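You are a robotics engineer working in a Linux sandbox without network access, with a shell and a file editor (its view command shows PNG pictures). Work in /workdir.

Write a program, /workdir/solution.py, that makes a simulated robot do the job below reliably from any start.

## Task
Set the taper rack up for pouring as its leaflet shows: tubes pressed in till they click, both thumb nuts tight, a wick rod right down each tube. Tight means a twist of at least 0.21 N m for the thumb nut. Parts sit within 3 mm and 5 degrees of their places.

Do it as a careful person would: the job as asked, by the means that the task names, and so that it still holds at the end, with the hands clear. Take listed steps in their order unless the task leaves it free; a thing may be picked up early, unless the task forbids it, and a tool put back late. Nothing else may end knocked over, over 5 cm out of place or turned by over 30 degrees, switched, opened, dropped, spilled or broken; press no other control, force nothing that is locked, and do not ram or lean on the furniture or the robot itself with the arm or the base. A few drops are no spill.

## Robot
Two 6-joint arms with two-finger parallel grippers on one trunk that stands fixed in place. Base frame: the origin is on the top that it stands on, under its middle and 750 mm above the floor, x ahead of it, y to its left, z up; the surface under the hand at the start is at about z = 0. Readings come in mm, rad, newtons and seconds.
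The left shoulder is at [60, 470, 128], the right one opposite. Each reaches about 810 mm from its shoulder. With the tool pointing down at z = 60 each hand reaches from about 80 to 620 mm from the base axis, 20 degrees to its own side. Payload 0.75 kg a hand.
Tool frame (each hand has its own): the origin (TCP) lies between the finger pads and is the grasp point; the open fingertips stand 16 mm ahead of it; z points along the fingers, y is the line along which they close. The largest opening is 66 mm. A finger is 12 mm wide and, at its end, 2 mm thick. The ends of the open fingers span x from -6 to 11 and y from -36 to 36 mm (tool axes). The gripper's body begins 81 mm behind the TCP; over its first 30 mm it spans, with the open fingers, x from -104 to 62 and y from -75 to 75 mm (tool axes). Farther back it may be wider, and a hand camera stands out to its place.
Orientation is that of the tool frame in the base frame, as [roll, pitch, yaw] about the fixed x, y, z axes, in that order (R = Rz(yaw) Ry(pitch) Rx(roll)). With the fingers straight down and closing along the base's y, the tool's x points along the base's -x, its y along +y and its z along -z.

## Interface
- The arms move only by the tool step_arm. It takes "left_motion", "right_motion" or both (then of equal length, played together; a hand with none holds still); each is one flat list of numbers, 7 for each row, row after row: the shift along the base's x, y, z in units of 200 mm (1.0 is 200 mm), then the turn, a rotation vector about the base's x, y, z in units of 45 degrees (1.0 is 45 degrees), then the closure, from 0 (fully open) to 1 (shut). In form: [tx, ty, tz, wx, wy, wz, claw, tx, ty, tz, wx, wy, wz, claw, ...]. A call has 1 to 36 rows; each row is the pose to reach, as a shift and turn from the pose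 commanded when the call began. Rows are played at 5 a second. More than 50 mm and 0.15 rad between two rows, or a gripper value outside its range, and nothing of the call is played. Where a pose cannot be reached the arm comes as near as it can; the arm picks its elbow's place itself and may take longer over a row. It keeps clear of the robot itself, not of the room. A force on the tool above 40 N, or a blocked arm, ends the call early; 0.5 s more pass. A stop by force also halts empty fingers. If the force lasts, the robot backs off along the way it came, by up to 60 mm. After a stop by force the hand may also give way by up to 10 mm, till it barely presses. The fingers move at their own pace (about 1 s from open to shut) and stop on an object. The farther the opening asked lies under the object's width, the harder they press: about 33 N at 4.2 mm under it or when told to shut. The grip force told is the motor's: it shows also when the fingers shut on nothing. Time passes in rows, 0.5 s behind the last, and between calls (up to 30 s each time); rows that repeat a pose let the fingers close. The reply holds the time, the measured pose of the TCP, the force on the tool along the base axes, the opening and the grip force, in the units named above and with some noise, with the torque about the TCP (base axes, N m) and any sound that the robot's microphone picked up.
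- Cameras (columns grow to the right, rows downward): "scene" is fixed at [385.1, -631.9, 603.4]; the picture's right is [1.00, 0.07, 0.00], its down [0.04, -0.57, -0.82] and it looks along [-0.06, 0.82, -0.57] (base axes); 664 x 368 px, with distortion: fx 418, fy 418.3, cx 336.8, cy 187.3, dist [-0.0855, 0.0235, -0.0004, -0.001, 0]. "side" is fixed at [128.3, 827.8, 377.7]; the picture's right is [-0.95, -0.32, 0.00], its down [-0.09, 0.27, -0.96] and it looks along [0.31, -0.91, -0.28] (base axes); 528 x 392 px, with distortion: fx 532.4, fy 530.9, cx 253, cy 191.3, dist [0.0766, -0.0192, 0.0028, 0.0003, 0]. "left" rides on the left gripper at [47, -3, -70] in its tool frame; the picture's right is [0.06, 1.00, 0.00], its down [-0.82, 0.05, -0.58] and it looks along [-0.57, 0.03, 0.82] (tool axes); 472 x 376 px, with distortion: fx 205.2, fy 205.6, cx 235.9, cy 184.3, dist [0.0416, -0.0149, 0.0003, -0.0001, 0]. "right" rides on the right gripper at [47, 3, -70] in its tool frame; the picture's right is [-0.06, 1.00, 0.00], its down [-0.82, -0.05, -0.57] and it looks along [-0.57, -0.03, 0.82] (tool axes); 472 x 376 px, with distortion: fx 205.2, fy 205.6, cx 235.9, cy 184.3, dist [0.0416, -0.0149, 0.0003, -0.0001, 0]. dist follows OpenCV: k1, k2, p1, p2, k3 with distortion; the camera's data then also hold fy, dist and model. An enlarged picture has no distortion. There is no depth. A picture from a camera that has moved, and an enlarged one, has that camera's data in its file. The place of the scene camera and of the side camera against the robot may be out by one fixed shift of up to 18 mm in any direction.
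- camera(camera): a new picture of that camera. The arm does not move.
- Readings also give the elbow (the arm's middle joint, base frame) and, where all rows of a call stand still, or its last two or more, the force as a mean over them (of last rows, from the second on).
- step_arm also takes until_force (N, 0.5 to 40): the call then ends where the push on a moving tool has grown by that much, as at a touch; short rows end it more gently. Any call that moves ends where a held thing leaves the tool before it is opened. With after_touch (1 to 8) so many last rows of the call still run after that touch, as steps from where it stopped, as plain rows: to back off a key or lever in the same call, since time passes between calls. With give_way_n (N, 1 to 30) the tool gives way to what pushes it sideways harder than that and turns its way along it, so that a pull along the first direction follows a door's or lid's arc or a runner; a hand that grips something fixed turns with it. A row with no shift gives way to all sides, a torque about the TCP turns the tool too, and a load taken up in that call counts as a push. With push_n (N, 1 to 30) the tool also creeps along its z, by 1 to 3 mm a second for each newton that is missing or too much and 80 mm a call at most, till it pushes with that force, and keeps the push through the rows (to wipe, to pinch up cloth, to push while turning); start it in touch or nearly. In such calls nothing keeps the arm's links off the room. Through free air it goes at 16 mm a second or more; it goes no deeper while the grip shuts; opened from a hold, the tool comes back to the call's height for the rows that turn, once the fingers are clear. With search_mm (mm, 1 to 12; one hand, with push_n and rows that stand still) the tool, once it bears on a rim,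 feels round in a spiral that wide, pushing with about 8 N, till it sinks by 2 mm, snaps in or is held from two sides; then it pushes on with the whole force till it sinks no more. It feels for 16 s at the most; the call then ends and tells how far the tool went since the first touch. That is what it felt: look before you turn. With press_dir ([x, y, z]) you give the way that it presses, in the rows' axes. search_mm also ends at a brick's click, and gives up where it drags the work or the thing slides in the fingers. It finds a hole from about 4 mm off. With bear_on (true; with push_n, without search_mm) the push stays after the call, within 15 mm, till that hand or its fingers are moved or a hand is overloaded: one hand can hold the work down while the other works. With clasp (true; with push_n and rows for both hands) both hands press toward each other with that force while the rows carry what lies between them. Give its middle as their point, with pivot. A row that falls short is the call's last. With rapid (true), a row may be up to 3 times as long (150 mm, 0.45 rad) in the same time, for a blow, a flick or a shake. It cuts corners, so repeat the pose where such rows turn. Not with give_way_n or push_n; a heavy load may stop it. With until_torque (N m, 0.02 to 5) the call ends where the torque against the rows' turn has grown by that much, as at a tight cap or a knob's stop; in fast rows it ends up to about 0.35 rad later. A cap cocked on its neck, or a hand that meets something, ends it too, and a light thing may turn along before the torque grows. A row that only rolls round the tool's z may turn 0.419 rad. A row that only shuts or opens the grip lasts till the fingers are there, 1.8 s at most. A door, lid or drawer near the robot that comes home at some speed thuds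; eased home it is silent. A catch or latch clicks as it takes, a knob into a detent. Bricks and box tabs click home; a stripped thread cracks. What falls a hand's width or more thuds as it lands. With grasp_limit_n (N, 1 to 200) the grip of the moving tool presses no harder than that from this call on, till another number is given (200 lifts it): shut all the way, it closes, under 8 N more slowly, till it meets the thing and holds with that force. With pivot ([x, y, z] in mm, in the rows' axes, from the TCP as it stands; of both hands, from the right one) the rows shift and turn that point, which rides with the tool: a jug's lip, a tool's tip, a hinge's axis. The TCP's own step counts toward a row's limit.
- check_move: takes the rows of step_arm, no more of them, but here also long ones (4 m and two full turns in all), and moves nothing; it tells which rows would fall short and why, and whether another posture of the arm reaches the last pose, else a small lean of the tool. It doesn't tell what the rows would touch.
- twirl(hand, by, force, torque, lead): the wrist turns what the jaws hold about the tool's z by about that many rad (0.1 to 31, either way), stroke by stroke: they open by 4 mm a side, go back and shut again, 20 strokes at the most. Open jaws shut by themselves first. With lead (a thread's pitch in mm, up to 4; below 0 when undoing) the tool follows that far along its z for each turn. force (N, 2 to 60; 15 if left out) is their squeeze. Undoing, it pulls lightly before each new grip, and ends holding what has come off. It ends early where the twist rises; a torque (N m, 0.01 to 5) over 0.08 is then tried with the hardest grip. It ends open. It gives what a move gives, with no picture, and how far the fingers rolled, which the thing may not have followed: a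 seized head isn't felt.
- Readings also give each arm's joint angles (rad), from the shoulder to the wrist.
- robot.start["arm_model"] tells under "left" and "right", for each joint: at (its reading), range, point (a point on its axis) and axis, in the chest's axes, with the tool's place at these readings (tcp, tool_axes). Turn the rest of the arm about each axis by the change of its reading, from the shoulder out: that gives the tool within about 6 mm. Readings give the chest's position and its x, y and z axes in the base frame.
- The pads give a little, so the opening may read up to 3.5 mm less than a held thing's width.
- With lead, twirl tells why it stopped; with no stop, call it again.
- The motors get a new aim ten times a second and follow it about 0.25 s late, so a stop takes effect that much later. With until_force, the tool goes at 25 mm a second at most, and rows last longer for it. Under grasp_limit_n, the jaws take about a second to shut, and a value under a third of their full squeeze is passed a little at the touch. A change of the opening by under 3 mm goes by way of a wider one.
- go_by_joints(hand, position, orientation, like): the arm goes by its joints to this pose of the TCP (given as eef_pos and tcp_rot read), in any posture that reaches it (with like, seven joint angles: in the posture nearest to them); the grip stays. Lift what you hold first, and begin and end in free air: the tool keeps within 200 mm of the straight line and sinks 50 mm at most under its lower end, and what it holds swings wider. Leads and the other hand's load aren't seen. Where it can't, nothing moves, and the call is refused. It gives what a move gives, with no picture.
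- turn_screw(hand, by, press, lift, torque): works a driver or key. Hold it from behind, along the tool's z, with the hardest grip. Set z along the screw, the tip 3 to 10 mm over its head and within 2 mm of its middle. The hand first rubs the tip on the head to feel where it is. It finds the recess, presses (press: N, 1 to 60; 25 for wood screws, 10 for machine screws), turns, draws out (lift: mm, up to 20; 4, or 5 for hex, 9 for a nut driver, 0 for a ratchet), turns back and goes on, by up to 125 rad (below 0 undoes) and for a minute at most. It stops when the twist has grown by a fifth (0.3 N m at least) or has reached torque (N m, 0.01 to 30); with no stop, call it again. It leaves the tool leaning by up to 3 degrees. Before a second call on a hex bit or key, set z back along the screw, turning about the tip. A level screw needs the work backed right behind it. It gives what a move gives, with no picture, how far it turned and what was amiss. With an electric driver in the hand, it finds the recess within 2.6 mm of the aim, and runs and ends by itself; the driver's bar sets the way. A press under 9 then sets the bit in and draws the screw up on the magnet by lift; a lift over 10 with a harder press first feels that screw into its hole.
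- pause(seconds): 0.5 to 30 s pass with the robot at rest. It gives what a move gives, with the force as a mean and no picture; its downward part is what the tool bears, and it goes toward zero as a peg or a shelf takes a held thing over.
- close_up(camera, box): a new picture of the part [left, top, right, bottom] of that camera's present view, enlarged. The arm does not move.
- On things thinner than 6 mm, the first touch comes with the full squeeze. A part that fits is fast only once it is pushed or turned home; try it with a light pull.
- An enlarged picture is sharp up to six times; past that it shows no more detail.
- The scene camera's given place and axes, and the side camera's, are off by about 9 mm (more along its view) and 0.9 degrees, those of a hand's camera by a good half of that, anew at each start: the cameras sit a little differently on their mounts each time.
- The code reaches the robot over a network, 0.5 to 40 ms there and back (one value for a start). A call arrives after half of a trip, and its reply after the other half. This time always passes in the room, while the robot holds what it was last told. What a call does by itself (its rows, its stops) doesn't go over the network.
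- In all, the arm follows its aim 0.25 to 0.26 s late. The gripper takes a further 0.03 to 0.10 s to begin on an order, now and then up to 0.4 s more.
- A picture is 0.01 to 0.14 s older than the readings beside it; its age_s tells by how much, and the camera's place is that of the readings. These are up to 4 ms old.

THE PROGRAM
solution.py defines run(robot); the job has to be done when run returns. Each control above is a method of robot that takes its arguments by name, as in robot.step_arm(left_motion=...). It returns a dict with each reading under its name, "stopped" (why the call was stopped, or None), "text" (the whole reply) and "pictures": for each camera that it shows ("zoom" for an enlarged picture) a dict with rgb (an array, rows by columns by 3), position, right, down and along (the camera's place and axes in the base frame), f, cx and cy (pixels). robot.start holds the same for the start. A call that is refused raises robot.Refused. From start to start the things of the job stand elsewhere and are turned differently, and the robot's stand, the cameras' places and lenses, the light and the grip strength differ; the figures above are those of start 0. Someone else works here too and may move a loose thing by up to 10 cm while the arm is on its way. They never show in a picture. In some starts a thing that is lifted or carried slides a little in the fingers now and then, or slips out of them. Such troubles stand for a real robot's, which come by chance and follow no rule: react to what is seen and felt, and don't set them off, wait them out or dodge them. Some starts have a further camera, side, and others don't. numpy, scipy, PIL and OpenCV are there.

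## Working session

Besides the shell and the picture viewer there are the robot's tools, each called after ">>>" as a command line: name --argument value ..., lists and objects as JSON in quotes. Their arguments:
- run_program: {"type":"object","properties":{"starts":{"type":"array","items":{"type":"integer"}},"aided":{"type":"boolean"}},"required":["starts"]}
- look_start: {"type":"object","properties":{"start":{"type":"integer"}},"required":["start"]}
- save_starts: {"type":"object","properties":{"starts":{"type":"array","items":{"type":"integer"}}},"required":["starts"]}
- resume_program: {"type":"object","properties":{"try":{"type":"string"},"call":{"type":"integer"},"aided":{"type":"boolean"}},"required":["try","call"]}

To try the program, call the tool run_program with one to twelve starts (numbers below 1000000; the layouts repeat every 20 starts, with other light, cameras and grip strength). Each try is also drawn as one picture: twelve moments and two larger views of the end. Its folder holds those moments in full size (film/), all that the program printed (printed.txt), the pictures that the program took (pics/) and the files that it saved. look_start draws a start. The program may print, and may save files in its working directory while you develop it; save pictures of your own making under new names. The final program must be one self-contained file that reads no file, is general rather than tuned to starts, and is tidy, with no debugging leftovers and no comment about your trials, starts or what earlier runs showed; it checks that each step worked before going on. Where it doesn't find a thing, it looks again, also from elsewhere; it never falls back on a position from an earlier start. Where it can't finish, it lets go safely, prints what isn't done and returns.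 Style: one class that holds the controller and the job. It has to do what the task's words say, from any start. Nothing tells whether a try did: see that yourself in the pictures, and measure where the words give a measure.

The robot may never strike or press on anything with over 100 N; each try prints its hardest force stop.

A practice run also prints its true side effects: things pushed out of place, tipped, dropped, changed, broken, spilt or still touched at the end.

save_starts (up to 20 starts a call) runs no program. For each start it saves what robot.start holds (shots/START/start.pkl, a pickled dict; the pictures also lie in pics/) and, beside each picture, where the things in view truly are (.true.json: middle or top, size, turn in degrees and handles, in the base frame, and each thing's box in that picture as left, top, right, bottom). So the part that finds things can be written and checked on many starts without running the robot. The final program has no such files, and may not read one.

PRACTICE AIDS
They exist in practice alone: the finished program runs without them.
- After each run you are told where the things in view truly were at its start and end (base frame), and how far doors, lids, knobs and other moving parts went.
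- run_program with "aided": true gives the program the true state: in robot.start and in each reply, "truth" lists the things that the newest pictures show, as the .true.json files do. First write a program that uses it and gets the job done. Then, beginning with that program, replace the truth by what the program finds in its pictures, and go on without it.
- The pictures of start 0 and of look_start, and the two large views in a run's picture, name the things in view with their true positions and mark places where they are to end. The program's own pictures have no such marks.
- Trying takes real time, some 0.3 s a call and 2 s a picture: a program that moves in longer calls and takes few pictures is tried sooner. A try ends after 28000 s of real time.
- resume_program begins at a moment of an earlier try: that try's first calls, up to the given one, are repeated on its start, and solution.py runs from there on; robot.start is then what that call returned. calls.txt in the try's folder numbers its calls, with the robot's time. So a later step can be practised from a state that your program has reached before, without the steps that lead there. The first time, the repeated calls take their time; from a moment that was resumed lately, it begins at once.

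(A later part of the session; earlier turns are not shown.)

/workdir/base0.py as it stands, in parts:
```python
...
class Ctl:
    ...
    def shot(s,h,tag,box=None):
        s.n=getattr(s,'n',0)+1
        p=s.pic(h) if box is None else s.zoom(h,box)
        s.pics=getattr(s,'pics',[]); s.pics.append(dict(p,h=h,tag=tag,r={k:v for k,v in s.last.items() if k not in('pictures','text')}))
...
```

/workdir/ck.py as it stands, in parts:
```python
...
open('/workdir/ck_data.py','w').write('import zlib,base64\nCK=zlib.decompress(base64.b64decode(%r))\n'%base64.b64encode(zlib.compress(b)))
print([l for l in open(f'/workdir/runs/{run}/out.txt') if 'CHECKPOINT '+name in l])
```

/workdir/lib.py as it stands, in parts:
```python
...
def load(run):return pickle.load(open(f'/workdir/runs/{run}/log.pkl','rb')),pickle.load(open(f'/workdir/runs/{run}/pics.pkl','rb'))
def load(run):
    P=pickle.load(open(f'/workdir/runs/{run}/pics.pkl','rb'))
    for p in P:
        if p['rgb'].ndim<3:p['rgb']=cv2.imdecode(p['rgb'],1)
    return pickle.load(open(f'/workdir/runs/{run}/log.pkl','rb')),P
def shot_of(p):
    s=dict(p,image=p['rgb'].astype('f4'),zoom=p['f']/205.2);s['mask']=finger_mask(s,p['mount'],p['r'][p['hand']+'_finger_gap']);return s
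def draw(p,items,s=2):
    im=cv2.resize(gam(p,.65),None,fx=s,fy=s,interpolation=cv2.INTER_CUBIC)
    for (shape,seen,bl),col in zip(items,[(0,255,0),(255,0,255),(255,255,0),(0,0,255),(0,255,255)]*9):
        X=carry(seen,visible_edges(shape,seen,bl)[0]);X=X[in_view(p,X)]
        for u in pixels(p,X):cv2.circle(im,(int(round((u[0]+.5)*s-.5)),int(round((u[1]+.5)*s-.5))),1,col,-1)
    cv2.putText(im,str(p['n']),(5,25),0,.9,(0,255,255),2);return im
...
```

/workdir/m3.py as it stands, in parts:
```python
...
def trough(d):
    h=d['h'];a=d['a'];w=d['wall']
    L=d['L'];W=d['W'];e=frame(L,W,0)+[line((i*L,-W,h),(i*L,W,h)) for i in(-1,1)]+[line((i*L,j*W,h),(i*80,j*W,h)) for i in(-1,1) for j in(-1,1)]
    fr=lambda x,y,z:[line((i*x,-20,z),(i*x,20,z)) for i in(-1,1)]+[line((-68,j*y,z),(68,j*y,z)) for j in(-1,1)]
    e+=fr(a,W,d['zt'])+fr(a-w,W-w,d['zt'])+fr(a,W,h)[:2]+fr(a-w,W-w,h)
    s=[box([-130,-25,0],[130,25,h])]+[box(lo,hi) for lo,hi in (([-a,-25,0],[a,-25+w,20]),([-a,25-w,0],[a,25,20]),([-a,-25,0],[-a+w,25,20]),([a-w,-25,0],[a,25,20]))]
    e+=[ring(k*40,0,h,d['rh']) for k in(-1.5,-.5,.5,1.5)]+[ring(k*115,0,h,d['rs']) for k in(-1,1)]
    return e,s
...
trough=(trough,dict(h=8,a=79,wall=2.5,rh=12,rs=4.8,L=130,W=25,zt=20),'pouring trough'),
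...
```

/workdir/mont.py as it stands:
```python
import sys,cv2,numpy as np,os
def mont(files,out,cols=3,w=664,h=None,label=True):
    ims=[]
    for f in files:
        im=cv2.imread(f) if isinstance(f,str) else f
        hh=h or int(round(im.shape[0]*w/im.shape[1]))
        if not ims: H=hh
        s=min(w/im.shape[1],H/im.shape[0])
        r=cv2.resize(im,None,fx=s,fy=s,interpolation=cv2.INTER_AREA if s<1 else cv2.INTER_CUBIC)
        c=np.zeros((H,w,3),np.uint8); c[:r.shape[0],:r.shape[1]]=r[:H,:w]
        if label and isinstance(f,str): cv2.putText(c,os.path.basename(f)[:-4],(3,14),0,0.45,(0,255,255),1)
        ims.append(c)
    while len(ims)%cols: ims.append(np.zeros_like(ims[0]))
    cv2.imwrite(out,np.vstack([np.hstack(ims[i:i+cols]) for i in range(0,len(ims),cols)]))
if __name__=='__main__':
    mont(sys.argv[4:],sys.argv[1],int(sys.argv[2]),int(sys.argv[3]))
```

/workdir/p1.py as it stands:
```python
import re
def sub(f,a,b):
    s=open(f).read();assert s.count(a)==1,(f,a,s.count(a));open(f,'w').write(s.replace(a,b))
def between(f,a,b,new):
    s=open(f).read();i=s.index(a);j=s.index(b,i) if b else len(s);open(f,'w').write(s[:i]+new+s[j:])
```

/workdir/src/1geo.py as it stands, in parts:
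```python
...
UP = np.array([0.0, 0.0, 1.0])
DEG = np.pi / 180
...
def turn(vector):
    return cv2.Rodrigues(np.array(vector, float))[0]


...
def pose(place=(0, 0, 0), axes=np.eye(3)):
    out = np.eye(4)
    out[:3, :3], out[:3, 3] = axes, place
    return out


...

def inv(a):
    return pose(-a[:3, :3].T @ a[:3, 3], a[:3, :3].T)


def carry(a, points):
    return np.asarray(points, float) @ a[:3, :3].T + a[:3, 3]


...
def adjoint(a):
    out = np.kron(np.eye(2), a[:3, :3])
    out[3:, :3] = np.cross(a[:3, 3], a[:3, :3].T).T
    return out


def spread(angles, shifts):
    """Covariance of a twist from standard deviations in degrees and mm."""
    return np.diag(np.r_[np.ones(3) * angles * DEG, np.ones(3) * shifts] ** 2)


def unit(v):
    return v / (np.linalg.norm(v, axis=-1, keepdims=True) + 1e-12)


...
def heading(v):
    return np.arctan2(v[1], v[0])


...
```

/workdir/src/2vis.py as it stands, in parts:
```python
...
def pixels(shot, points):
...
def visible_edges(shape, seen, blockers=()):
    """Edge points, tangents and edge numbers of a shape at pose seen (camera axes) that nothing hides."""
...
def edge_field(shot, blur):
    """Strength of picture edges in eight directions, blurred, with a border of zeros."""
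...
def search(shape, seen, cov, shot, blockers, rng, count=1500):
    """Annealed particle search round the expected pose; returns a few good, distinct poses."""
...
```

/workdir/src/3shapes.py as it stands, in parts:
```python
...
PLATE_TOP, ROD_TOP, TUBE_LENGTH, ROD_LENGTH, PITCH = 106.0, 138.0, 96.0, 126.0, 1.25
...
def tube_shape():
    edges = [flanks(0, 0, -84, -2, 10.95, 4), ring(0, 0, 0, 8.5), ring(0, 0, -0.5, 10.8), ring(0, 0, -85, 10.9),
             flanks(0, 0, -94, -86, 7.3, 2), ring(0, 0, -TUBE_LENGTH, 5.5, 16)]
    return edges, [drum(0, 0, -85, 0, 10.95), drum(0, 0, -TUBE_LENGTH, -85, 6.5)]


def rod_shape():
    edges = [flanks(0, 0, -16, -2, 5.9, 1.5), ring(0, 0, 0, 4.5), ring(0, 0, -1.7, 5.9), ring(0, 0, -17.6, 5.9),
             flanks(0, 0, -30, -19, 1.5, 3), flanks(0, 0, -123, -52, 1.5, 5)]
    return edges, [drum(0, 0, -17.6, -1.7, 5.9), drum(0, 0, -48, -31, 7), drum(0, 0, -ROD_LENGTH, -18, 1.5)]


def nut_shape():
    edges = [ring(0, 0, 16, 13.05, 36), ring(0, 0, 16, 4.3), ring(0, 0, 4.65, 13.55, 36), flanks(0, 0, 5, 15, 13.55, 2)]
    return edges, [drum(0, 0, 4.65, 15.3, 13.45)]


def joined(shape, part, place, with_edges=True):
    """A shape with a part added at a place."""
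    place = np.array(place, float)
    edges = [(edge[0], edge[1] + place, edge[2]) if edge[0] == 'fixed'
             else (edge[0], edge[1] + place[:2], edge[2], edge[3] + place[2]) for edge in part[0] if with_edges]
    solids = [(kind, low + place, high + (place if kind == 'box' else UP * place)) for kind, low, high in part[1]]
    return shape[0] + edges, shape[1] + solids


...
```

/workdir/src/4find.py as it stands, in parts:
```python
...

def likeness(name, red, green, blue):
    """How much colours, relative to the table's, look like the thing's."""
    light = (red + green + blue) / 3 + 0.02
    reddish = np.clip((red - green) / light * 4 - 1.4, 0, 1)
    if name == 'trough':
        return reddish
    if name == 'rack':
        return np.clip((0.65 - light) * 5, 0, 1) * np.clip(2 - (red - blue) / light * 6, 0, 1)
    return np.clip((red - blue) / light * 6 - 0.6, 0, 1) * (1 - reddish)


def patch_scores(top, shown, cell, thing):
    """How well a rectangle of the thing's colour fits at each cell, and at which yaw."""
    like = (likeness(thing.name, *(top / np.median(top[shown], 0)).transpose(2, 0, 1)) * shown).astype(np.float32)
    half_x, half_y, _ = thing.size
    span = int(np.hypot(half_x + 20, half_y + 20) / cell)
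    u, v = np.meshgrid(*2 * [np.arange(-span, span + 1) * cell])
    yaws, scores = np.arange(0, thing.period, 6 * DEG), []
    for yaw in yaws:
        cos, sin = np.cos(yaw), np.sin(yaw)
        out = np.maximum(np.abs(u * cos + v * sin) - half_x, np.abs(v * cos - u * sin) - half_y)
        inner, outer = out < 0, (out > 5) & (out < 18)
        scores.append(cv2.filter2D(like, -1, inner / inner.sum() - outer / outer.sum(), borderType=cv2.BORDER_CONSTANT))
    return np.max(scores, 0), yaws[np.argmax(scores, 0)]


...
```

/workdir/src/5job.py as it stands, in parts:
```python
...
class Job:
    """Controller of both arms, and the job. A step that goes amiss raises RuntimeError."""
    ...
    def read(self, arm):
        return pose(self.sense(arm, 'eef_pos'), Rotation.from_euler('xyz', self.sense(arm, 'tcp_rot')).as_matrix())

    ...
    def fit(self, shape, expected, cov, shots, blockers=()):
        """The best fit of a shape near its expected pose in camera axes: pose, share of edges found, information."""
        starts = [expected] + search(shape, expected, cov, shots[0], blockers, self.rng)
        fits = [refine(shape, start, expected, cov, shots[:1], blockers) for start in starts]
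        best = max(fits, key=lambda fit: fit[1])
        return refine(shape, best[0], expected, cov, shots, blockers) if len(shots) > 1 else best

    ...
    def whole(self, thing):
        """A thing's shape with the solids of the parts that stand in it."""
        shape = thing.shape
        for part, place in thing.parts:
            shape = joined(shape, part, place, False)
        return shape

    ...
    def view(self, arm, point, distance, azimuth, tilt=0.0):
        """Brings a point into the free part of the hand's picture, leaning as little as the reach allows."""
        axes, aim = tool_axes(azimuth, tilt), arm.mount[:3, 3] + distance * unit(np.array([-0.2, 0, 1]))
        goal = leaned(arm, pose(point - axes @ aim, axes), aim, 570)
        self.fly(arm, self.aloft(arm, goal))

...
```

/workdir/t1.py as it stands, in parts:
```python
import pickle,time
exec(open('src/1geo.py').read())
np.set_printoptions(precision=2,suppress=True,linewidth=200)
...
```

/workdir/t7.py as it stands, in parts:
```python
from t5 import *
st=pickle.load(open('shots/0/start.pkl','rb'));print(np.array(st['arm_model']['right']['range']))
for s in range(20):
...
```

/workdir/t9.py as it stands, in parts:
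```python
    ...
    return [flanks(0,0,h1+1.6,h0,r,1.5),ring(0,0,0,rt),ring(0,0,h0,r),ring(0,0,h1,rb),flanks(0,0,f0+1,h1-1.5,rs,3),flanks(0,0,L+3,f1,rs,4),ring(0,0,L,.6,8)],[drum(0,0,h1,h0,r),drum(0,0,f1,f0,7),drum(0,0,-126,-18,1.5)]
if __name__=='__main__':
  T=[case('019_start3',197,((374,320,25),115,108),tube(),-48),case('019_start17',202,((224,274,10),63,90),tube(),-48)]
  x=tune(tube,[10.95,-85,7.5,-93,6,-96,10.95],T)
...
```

View /workdir/pics/m.png

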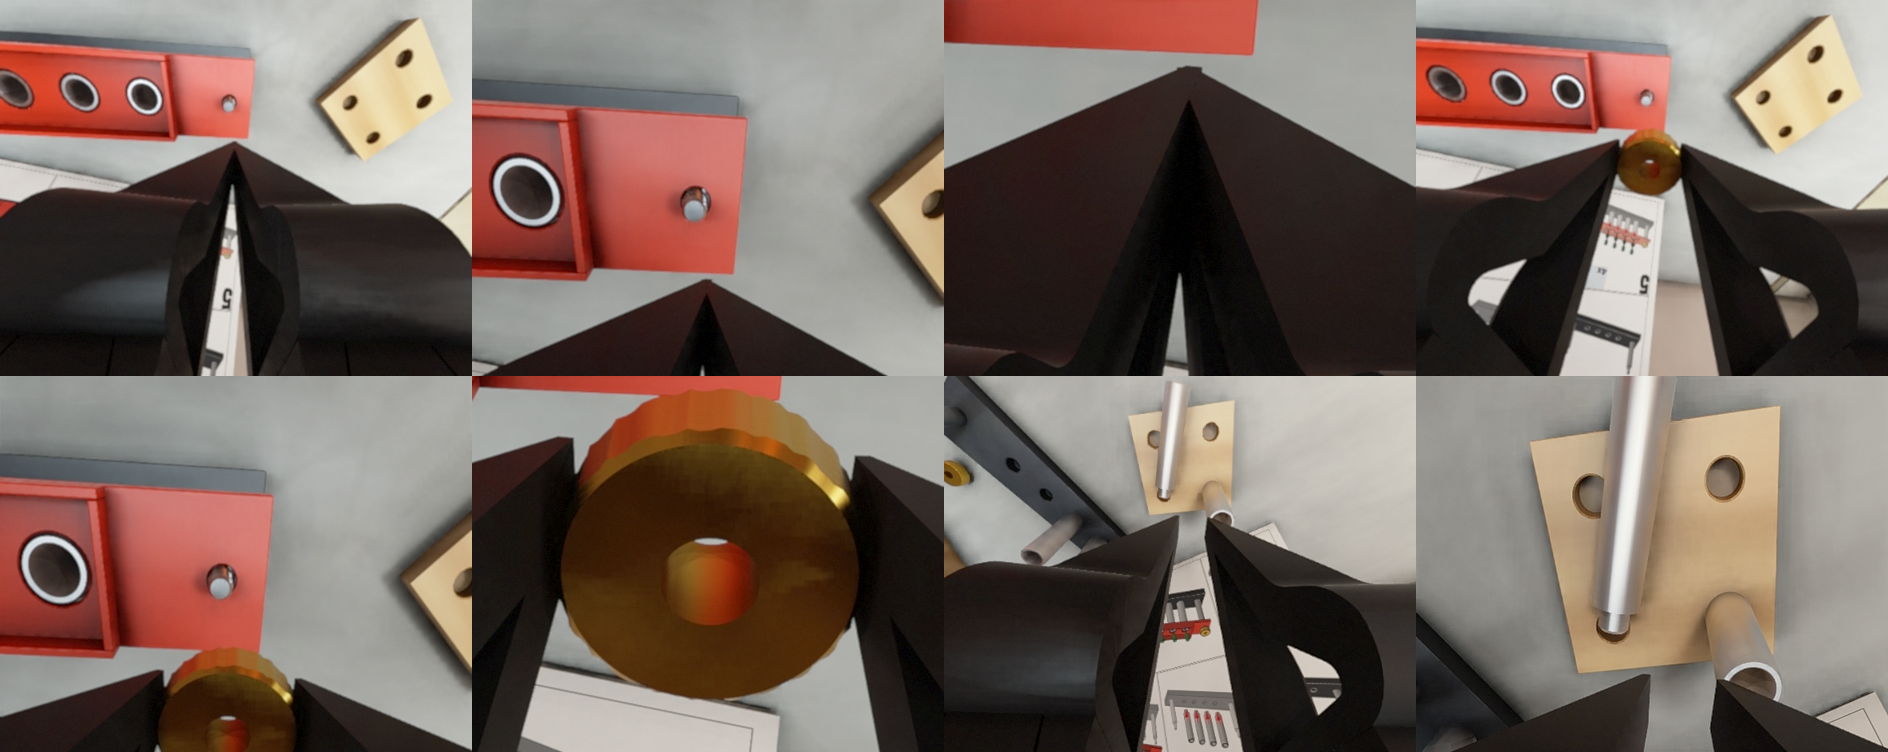

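```bash
cd /workdir; export OMP_NUM_THREADS=1 OPENBLAS_NUM_THREADS=1; cat > p3.py <<'E'
from p1 import *
f='src/3shapes.py'
sub(f,'def joined(','''def round_part(name, shape, width, profile, skin, holds):
    """A part with an upright axis. profile: (z, radius) from its top to its tip; skin: (y, z) of spots that show
    its colour; holds: heights at which it can be gripped, the handiest first."""
    return SimpleNamespace(name=name, shape=shape, width=width, profile=np.array(profile, float), holds=holds,
                           tip=np.array([0, 0, profile[-1][0]], float),
                           skin=np.array([(0, side * y, z) for y, z in skin for side in (-1, 1)], float))


TUBE = round_part('tube', tube_shape(), 22, [(z, 11) for z in range(0, -86, -17)] + [(-TUBE_LENGTH, 6)],
                  [(5, -45), (5, -15), (5, -75)], (-15, -30, -45, -60, -75))
ROD = round_part('rod', rod_shape(), 12, [(0, 6), (-17, 6), (-36, 4)] + [(z, 1.5) for z in range(-54, -127, -12)],
                 [(2, -9), (2, -4), (2, -14), (3.5, -38)], (-9,))
NUT = round_part('nut', nut_shape(), 27.8, [(16, 13.5), (4.65, 13.5), (0, 8)], [(9, 10)], (10.5,))


def joined(''')
f='src/4find.py'
between(f,'def likeness(','def patch_scores(','''def likeness(name, colours):
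    """How much colours, relative to the table's, look like the thing's."""
    red, green, blue = np.moveaxis(colours, -1, 0)
    light = (red + green + blue) / 3 + 0.02
    reddish, warm = np.clip((red - green) / light * 4 - 1.4, 0, 1), (red - blue) / light * 6
    greenish = np.clip((green - np.maximum(red, blue)) / light * 6 - 0.6, 0, 1)
    woody = np.clip(warm - 0.6, 0, 1) * (1 - reddish)
    return {'trough': reddish, 'rod': greenish, 'rack': np.clip((0.65 - light) * 5, 0, 1) * np.clip(2 - warm, 0, 1),
            'tube': np.clip((light - 0.45) * 5, 0, 1) * np.clip(2.4 - warm, 0, 1) * (1 - greenish),
            'nut': np.maximum(woody, np.clip((light - 1.15) * 5, 0, 1))}.get(name, woody)


''')
sub(f,"likeness(thing.name, *(top / np.median(top[shown], 0)).transpose(2, 0, 1))","likeness(thing.name, top / np.median(top[shown], 0))")
open(f,'a').write('''

# A part that has fallen: a search, in shots from two sides, among the ways in which it can rest on what is known.

def height_under(points, bodies):
    """The top of the known solids at each point's x and y; bodies are pairs of solids and their pose."""
    heights = np.zeros(points.shape[:-1])
    for solids, where in bodies:
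        own = carry(inv(where), points)[..., :2]
        for kind, low, high in solids:
            inside = (((own - low[:2]) ** 2).sum(-1) < (high[0] - 1) ** 2 if kind == 'drum'
                      else ((own > low[:2] + 1) & (own < high[:2] - 1)).all(-1))
            heights = np.maximum(heights, inside * high[2])
    return heights


def colour_at(shot, name, points):
    """The likeness to a thing of what a shot shows at points of the base frame; nan where they are out of view."""
    if name not in shot:
        like = likeness(name, shot['image'] / np.median(shot['image'][~shot['mask']], 0))
        shot[name] = np.pad(np.where(shot['mask'], np.nan, like), 1, constant_values=np.nan)
    at = np.clip((pixels(shot, carry(inv(shot['camera']), points)) + 1.5).astype(int), 0, np.array(shot[name].shape[::-1]) - 1)
    return shot[name][at[..., 1], at[..., 0]]


def resemblance(part, places, axes, shot, blur):
    """How well a shot shows the part with its origin at these places and its z along these axes."""
    middle = part.tip / 2 + (0, 0, part.profile[0, 0] / 2)
    sight = unit(shot['camera'][:3, 3] - places - axes * middle[2])
    rise = (sight * axes).sum(1)
    facing = unit(sight - rise[:, None] * axes)
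    frames = np.stack([facing, np.cross(axes, facing), axes], 1)
    outlines = []
    for angle in np.arange(-80, 81, 20) * DEG:
        points, tangents, _ = visible_edges(part.shape, pose(-middle - 250 * np.array([np.cos(angle), 0, np.sin(angle)])))
        keep = np.linspace(0, len(points) - 1, 20 + 60 // blur).astype(int)
        outlines.append([points[keep], points[keep] + tangents[keep]])
    outlines = np.array(outlines)[np.clip(np.round(np.arcsin(rise * 0.999) / (20 * DEG)).astype(int) + 4, 0, 8)]
    spots = pixels(shot, carry(inv(shot['camera']), outlines @ frames[:, None] + places[:, None, None]))
    layer = np.round(heading((spots[:, 1] - spots[:, 0]).T).T * 8 / np.pi + 4).astype(int) % 8
    at = np.clip((spots[:, 0] + 1.5).astype(int), 0, np.array(shot['mask'].shape[::-1]) + 1)
    colour = np.nan_to_num(colour_at(shot, part.name, part.skin @ frames + places[:, None])).mean(1)
    return edge_field(shot, blur)[at[..., 1], at[..., 0], layer].mean(1) * (0.15 + 0.85 * colour)


def resting_poses(part, shots, bodies, centre, radius, rng, count=20000):
    """The likeliest poses of a fallen part within a radius of a point, as (score, pose), best first."""
    anchor = part.skin[0, 2]
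    heights, radii = part.profile[:, 0] - anchor, part.profile[:, 1]

    def rate(draws, blur):
        axes = unit(draws[:, 3:])
        core = draws[:, None, :3] + heights[:, None] * axes[:, None]
        lowest = core[..., 2] - radii * np.hypot(axes[:, :1], axes[:, 1:2])
        places = draws[:, :3] - anchor * axes + np.outer((height_under(core, bodies) - lowest).max(1) + draws[:, 2], UP)
        score = np.mean([resemblance(part, places, axes, shot, blur) for shot in shots], 0)
        return score - (draws[:, 2] / 40) ** 2, places, axes

    points = rng.uniform((-radius, -radius, 4), (radius, radius, 130), (20 * count, 3)) + (*centre[:2], 0)
    odds = np.prod([np.nan_to_num(colour_at(shot, part.name, points), nan=0.1) for shot in shots], 0) + 1e-9
    draws = np.c_[rng.choice(points, count, p=odds / odds.sum()) * (1, 1, 0), rng.normal(size=(count, 3))]
    draws[:, 5] *= rng.choice([0, 0.3, 1, 3], count)
    draws = draws[np.argsort(-rate(draws, 3)[0])[:200]]
    for blur, step in ((3, 4), (3, 4), (3, 3), (2, 3), (2, 2), (2, 2), (1, 1), (1, 1), (1, 0.6), (1, 0.4)):
        draws[:, 3:] = unit(draws[:, 3:])
        shakes = rng.normal(size=(16, len(draws), 6)) * rng.uniform(0, step, (16, len(draws), 1))
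        shakes[..., 3:] *= 1.5 / np.ptp(heights)
        shakes[..., :2] += rng.normal(size=(16, len(draws), 1)) * draws[:, 3:5] * step
        shakes[0] = 0
        score, places, axes = rate((draws + shakes).reshape(-1, 6), blur)
        best = score.reshape(16, -1).argmax(0) * len(draws) + np.arange(len(draws))
        best = best[np.argsort(-score[best])[:len(draws) * 7 // 8]]
        draws = (draws + shakes).reshape(-1, 6)[best]
    found = []
    for k in best:
        where = along(places[k], axes[k])
        if all(np.abs(carry(where, part.skin[:, 2:] * UP) - carry(other, part.skin[:, 2:] * UP)).max() > 15
               or axes[k] @ other[:3, 2] < 0 for _, other in found):
            found.append((score[k], where))
    return found
''')
sub('src/1geo.py','def inv(a):','''def along(place, axis):
    """A pose whose z is this direction."""
    return pose(place, turn(UP * heading(axis)) @ turn([0, np.arccos(np.clip(axis[2], -1, 1)), 0]))


def inv(a):''')
E
python3 p3.py; cat > t10.py <<'E'
from lay import *
import re
def world(run):
    st=pickle.load(open('shots/0/start.pkl','rb'));j=Job(SimpleNamespace(start=st))
    for l in open(f'runs/{run}/out.txt'):
        m=re.search(r'locate \w+ (rack|tube block|rod block|trough) True \S+ \[(.*?)\]',l)
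        if m:
            t=getattr(j,m[1].replace(' ','_'));j.state[t.slot]=np.array(m[2].split(),float)*(1,1,DEG);t.pose=j.where(t)
    return j
ims=[]
for run,part,ns,c in(('019_start3',TUBE,(177,196),(370,300)),('019_start3',TUBE,(199,196),(370,300)),('019_start17',TUBE,(179,201),(250,270)),('019_start17',TUBE,(204,201),(250,270)),('019_start3',ROD,(184,186),(350,-150)),('019_start17',ROD,(186,191),(350,-150)),('019_start3',NUT,(177,199),(230,300)),('019_start17',NUT,(179,204),(130,230))):
    j=world(run);j.tube_block.parts=[];j.rod_block.parts=[];j.trough.pose=None
    L,P=load(run);shots=[shot_of(p) for p in P if p['n'] in ns];t0=time.time()
    F=resting_poses(part,shots,[(j.whole(t)[1],j.where(t)) for t in j.things if t.pose is not None],np.array(c),150,np.random.default_rng(0))
    print(run,part.name,'%.1fs'%(time.time()-t0))
    for s,W in F[:6]:print('   %.3f'%s,carry(W,part.tip/2),'tilt %.0f head %.0f'%(np.arccos(W[2,2])/DEG,heading(W[:3,2])/DEG))
    sh=shots[1];ims.append(draw(sh,[(part.shape,inv(sh['camera'])@W,()) for s,W in F[:4]],3)[:700])
mont(ims,'pics/m.png',2,1000)
E
python3 t10.py
```

```text
019_start3 tube 2.7s
   0.450 [367.34 318.41  11.29] tilt 90 head -146
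   0.442 [367.32 315.65  24.35] tilt 103 head -151
   0.425 [355.65 309.2   47.08] tilt 159 head -134
   0.425 [371.8  317.22  26.22] tilt 82 head 27
   0.411 [344.11 207.52  49.99] tilt 179 head -52
   0.411 [364.15 317.09  34.31] tilt 124 head -146
019_start3 tube 2.6s
   0.512 [343.41 217.45  51.71] tilt 2 head 87
   0.431 [372.65 316.24  24.68] tilt 100 head -159
   0.415 [374.16 318.96  26.9 ] tilt 65 head 25
   0.413 [364.36 317.74  38.23] tilt 125 head -145
   0.399 [347.17 214.43  53.59] tilt 172 head -47
   0.396 [370.96 318.02  33.04] tilt 86 head 25
019_start17 tube 2.7s
   0.566 [261.09 300.18  65.96] tilt 2 head -144
   0.552 [223.61 267.85   9.7 ] tilt 87 head -27
   0.521 [223.34 268.28  12.51] tilt 93 head 157
   0.512 [240.04 323.94  11.23] tilt 89 head -119
   0.482 [231.68 267.47  39.45] tilt 135 head -32
   0.472 [222.88 266.97  22.56] tilt 105 head -23
019_start17 tube 2.6s
   0.532 [223.35 267.72   9.24] tilt 90 head -27
   0.470 [222.89 267.31  12.37] tilt 95 head 151
   0.421 [234.19 317.76  13.71] tilt 82 head -123
   0.420 [229.08 258.99  40.05] tilt 134 head -19
   0.416 [225.33 268.78  26.6 ] tilt 112 head -30
   0.406 [221.87 266.04  19.59] tilt 71 head 153
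019_start3 rod 2.7s
   0.523 [ 317.6  -186.22    8.93] tilt 81 head -118
   0.509 [ 337.71 -117.02   18.15] tilt 92 head -127
   0.499 [ 302.23 -172.27   63.77] tilt 169 head 89
   0.495 [ 416.   -133.51   69.3 ] tilt 10 head -143
   0.479 [ 292.94 -228.59   64.66] tilt 171 head -104
   0.472 [ 304.37 -205.69   61.69] tilt 172 head 45
019_start17 rod 2.7s
   0.598 [ 367.   -124.35   44.97] tilt 125 head 126
   0.545 [ 423.25 -133.49   78.3 ] tilt 15 head -163
   0.523 [316.85 -93.13  58.24] tilt 152 head 16
019_start3 nut 2.5s
   0.651 [252.21 322.73  14.59] tilt 174 head 139
   0.603 [250.61 325.03  -0.55] tilt 6 head -49
019_start17 nut 2.2s
   0.793 [132.89 225.59   3.34] tilt 6 head 142
   0.786 [132.16 226.52  18.1 ] tilt 174 head -156
```

View /workdir/pics/m.png

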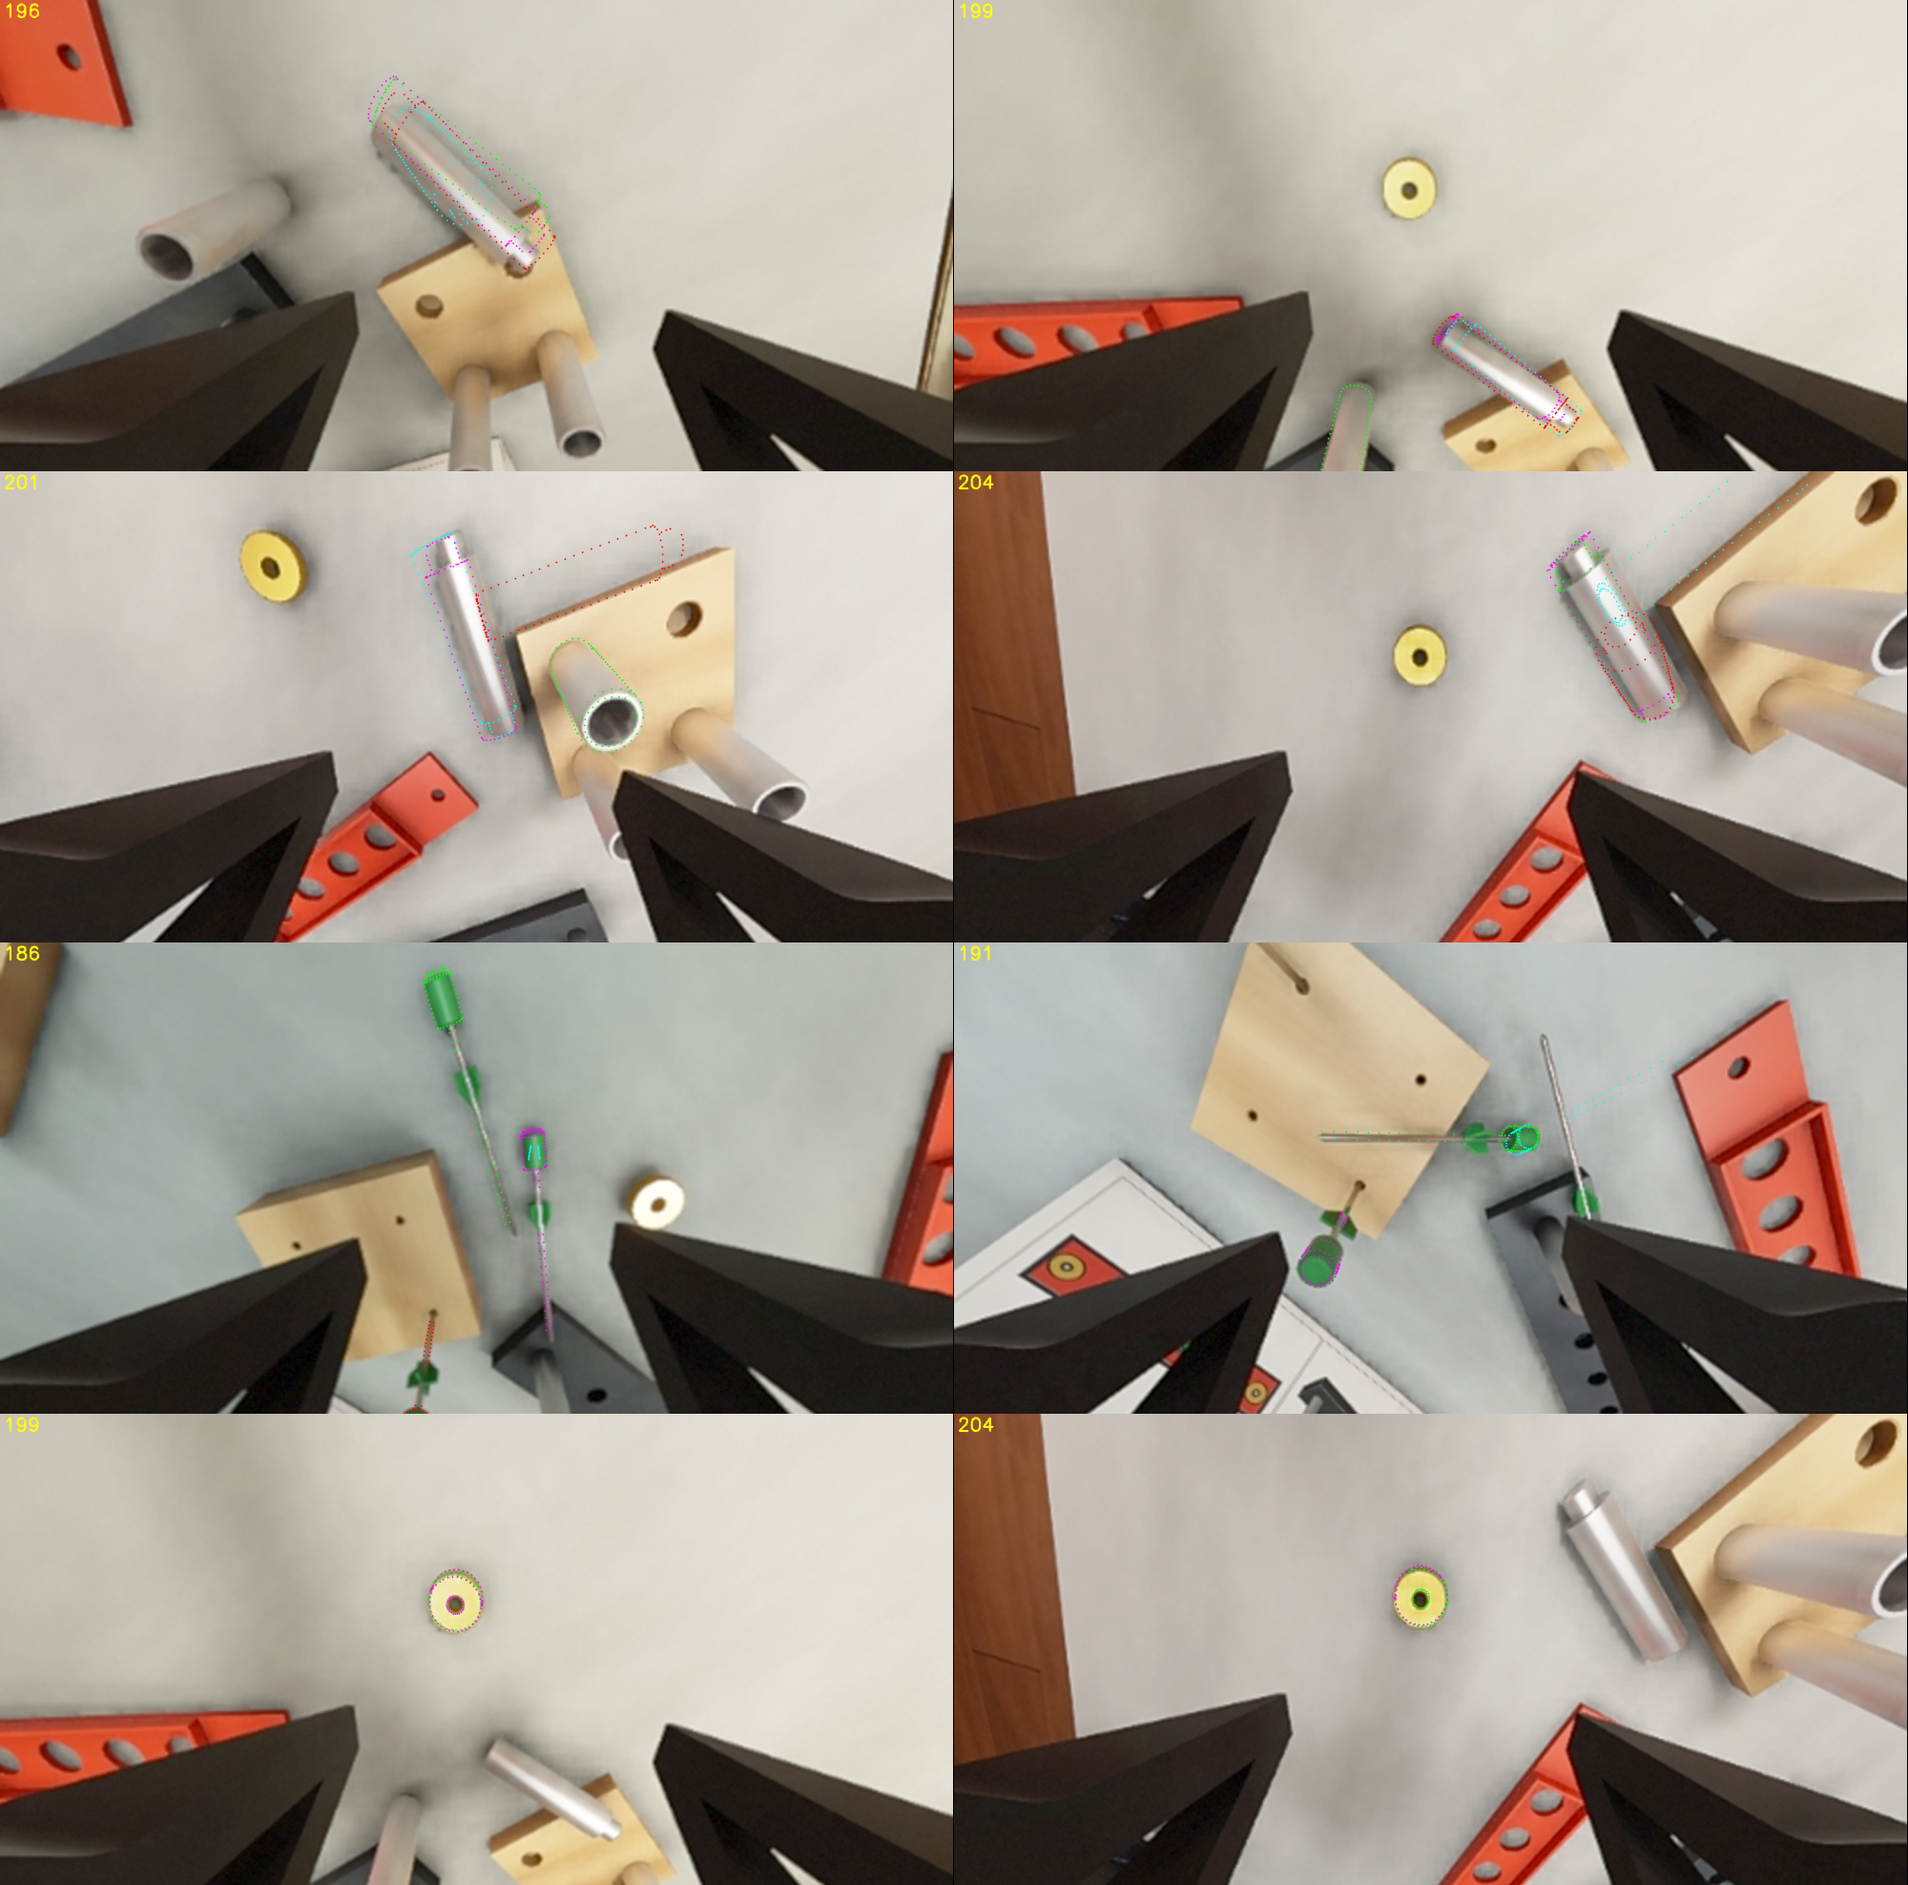

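```bash
cd /workdir; export OMP_NUM_THREADS=1 OPENBLAS_NUM_THREADS=1; cat > p3.py <<'E'
from p1 import *
f='src/4find.py'
between(f,"    anchor = part.skin[0, 2]","    points = rng.uniform(",'''    anchor, levels = part.skin[0, 2], np.linspace(*part.profile[[-1, 0], 0], 16)
    heights, radii = levels - anchor, np.interp(levels, *part.profile[::-1].T)

    def rate(draws, blur):
        axes = unit(draws[:, 3:])
        core, lean = draws[:, None, :3] + heights[:, None] * axes[:, None], np.hypot(axes[:, 0], axes[:, 1])
        gaps = core[..., 2] - np.outer(lean, radii) - height_under(core, bodies)
        places = draws[:, :3] - anchor * axes + np.outer(draws[:, 2] - gaps.min(1), UP)
        unpropped = np.minimum(np.abs(gaps[:, :9].min(1) - gaps[:, 9:].min(1)) / 12, np.minimum(lean * 8, 1))
        score = np.mean([resemblance(part, places, axes, shot, blur) for shot in shots], 0)
        return score * (1 - 0.2 * unpropped) - (draws[:, 2] / 40) ** 2, places, axes

''')
f='src/3shapes.py'
sub(f,"[(z, 11) for z in range(0, -86, -17)] + [(-TUBE_LENGTH, 6)]","[(0, 11), (-85, 11), (-86, 7), (-TUBE_LENGTH, 6)]")
sub(f,"[(0, 6), (-17, 6), (-36, 4)] + [(z, 1.5) for z in range(-54, -127, -12)]","[(0, 6), (-17, 6), (-52, 1.5), (-ROD_LENGTH, 1.5)]")
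sub(f,"[(16, 13.5), (4.65, 13.5), (0, 8)]","[(16, 13.5), (4.7, 13.5), (4.6, 8), (0, 8)]")
E
python3 p3.py; python3 - <<'E'
s=open('t10.py').read()
i=s.index("    for s,W in F[:6]")
s=s[:i]+'''    z=[shot_of(p) for p in P if p['n'] in(ns[1],ns[1]+1)];C=z[0]['camera'];lv=adjoint(pose(part.tip/2));it=[]
    d=lambda W:(carry(W,part.tip/2),'tilt %.0f head %.0f'%(np.arccos(W[2,2])/DEG,heading(W[:3,2])/DEG))
    for s,W in F[:5]:
        f=j.fit(part.shape,inv(C)@W,lv@spread((3,3,.01),3)@lv.T,z[::-1][:1]);it.append((f[1],f[0]))
        print('   %.3f'%s,*d(W),' -> %.2f'%f[1],*d(C@f[0]),'%.2f'%resemblance(part,(C@f[0])[None,:3,3],(C@f[0])[None,:3,2],z[1],1)[0])
    ims.append(draw(z[1],[(part.shape,max(it,key=lambda a:a[0])[1],())],2))
mont(ims,'pics/m.png',4,520)
'''
open('t10.py','w').write(s)
E
python3 t10.py
```

```text
019_start3 tube 3.1s
   0.445 [367.66 319.08  10.3 ] tilt 90 head -145  -> 0.51 [372.79 314.41  13.56] tilt 90 head -141 0.28
   0.438 [374.08 316.06  19.06] tilt 107 head -156  -> 0.81 [375.9  311.19  25.61] tilt 106 head -151 0.57
   0.418 [375.9  318.96  21.71] tilt 70 head 25  -> 0.65 [376.17 311.52  26.32] tilt 72 head 30 0.47
   0.407 [343.48 208.71  48.19] tilt 179 head 92  -> 0.84 [344.14 209.82  48.99] tilt 180 head 80 0.14
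   0.380 [342.82 214.82  48.4 ] tilt 0 head -77  -> 0.84 [343.45 214.66  48.45] tilt 0 head 169 0.12
019_start3 tube 3.0s
   0.524 [344.43 218.31  50.85] tilt 2 head -174  -> 0.63 [344.85 217.36  51.07] tilt 1 head 164 0.13
   0.435 [375.41 315.92  23.55] tilt 107 head -155  -> 0.84 [375.57 311.3   26.71] tilt 107 head -150 0.56
   0.416 [376.17 317.19  23.27] tilt 70 head 26  -> 0.68 [374.84 311.32  28.53] tilt 73 head 29 0.45
   0.368 [378.04 307.1   22.71] tilt 107 head -142  -> 0.87 [375.51 311.29  26.79] tilt 108 head -150 0.57
   0.365 [366.8  318.93  11.74] tilt 86 head -144  -> 0.48 [372.64 314.56  14.64] tilt 87 head -142 0.28
019_start17 tube 2.8s
   0.551 [223.03 268.04  13.33] tilt 90 head -27  -> 0.63 [225.24 272.    10.86] tilt 90 head -25 0.47
   0.515 [259.57 299.67  67.91] tilt 1 head -149  -> 0.86 [262.99 299.52  61.99] tilt 0 head 173 0.48
   0.514 [223.62 268.25   9.25] tilt 90 head 154  -> 0.78 [226.48 272.59  11.3 ] tilt 90 head 153 0.43
   0.496 [238.84 324.37  11.47] tilt 89 head -120  -> 0.58 [240.63 323.08  11.71] tilt 89 head -117 0.40
   0.425 [234.6  315.76  10.09] tilt 90 head 64  -> 0.54 [235.88 313.21  11.05] tilt 92 head 63 0.37
019_start17 tube 3.1s
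   0.526 [223.49 267.63   8.23] tilt 89 head -27  -> 0.75 [224.41 270.95   9.76] tilt 89 head -27 0.49
   0.466 [222.2  267.73   9.05] tilt 90 head 155  -> 0.78 [226.46 272.6   11.38] tilt 90 head 153 0.43
   0.395 [235.18 316.85  11.88] tilt 87 head -121  -> 0.55 [237.46 317.32  13.22] tilt 87 head -117 0.50
019_start3 rod 4.0s
   0.485 [ 338.98 -116.9    17.64] tilt 97 head -127  -> 0.81 [ 337.97 -115.49   18.14] tilt 98 head -128 0.62
   0.482 [ 319.92 -187.29    7.16] tilt 87 head -120  -> 0.72 [ 317.21 -184.74    6.44] tilt 86 head -117 0.52
   0.427 [ 293.84 -228.01   62.77] tilt 179 head -30  -> 0.80 [ 294.66 -227.67   62.78] tilt 178 head -10 0.64
   0.427 [ 305.95 -204.37   63.12] tilt 178 head -9  -> 0.92 [ 302.37 -206.06   62.96] tilt 177 head 34 0.26
   0.398 [ 302.22 -172.25   63.5 ] tilt 169 head 88  -> 0.88 [ 301.68 -175.86   62.83] tilt 168 head 84 0.44
019_start17 rod 3.1s
   0.572 [ 369.25 -125.05   42.64] tilt 121 head 128  -> 0.83 [ 368.95 -124.34   41.56] tilt 121 head 127 0.73
   0.436 [ 421.04 -134.69   83.03] tilt 16 head -164  -> 0.77 [ 422.02 -133.96   79.85] tilt 15 head -163 0.67
   0.425 [ 338.82 -100.9    62.68] tilt 162 head 95  -> 1.00 [ 338.49 -103.58   61.81] tilt 164 head 96 0.23
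   0.359 [ 429.   -132.99   64.52] tilt 13 head -163  -> 0.70 [ 426.86 -132.61   68.04] tilt 12 head -163 0.68
019_start3 nut 2.9s
   0.613 [251.9  323.96  13.5 ] tilt 179 head -84  -> 0.95 [252.83 323.29  14.06] tilt 179 head -85 0.84
   0.556 [250.22 324.47  -0.07] tilt 1 head -34  -> 0.96 [251.21 324.62   2.49] tilt 1 head -12 0.83
019_start17 nut 2.9s
   0.738 [131.43 226.02  16.31] tilt 178 head -133  -> 0.81 [131.94 225.48  18.36] tilt 177 head -112 0.84
   0.732 [131.63 226.2   -0.63] tilt 1 head -1  -> 0.95 [131.68 225.67   1.77] tilt 1 head -35 0.84
```

```bash
cd /workdir; export OMP_NUM_THREADS=1 OPENBLAS_NUM_THREADS=1; cat > t11.py <<'E'
from lib import *
import lib
def mk(mode,sat):
  def edge_field(shot, blur):
    if 'field' not in shot:
        image = cv2.GaussianBlur(np.log(shot['image'] + 20), (0, 0), 0.7)
        dx, dy = cv2.Sobel(image, -1, 1, 0) / 8, cv2.Sobel(image, -1, 0, 1) / 8
        xx, xy, yy = (dx * dx).sum(2), (dx * dy).sum(2), (dy * dy).sum(2)
        across = [np.sqrt(np.abs(xx * np.cos(a) ** 2 + xy * np.sin(2 * a) + yy * np.sin(a) ** 2), dtype=np.float32) for a in np.arange(8) * np.pi / 8]
        layers = np.maximum(np.stack([across[k] - across[k - 4] for k in range(8)], -1), 0)
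        if mode==1:layers=np.maximum(layers-cv2.GaussianBlur(layers,(0,0),2),0)
        if mode==2:layers=np.maximum(layers-cv2.morphologyEx(layers,cv2.MORPH_OPEN,np.ones((5,5))),0)
        if mode==3:layers=np.maximum(layers-cv2.GaussianBlur(layers,(0,0),1.3),0)
        shot['field'] = {0: layers / (layers + sat) * ~shot['mask'][..., None]}
    if blur not in shot['field']:
        soft = cv2.GaussianBlur(shot['field'][0], (0, 0), blur) * np.sqrt(blur)
        shot['field'][blur] = np.pad(soft, ((1, 1), (1, 1), (0, 0)))
    return shot['field'][blur]
  return edge_field
if __name__=='__main__':
  ims=[]
  for run,n in(('019_start3',197),('019_start17',202),('019_start17',201)):
    p=[p for p in load(run)[1] if p['n']==n][0]
    for m,s in((0,.04),(1,.01),(2,.015),(3,.005)):
        f=mk(m,s)(shot_of(p),1).max(2);ims.append(cv2.cvtColor((np.clip(f/f.max(),0,1)*255).astype('u1'),cv2.COLOR_GRAY2BGR))
  mont(ims,'pics/m.png',4,472)
E
python3 t11.py
```

```text
(no output)
```

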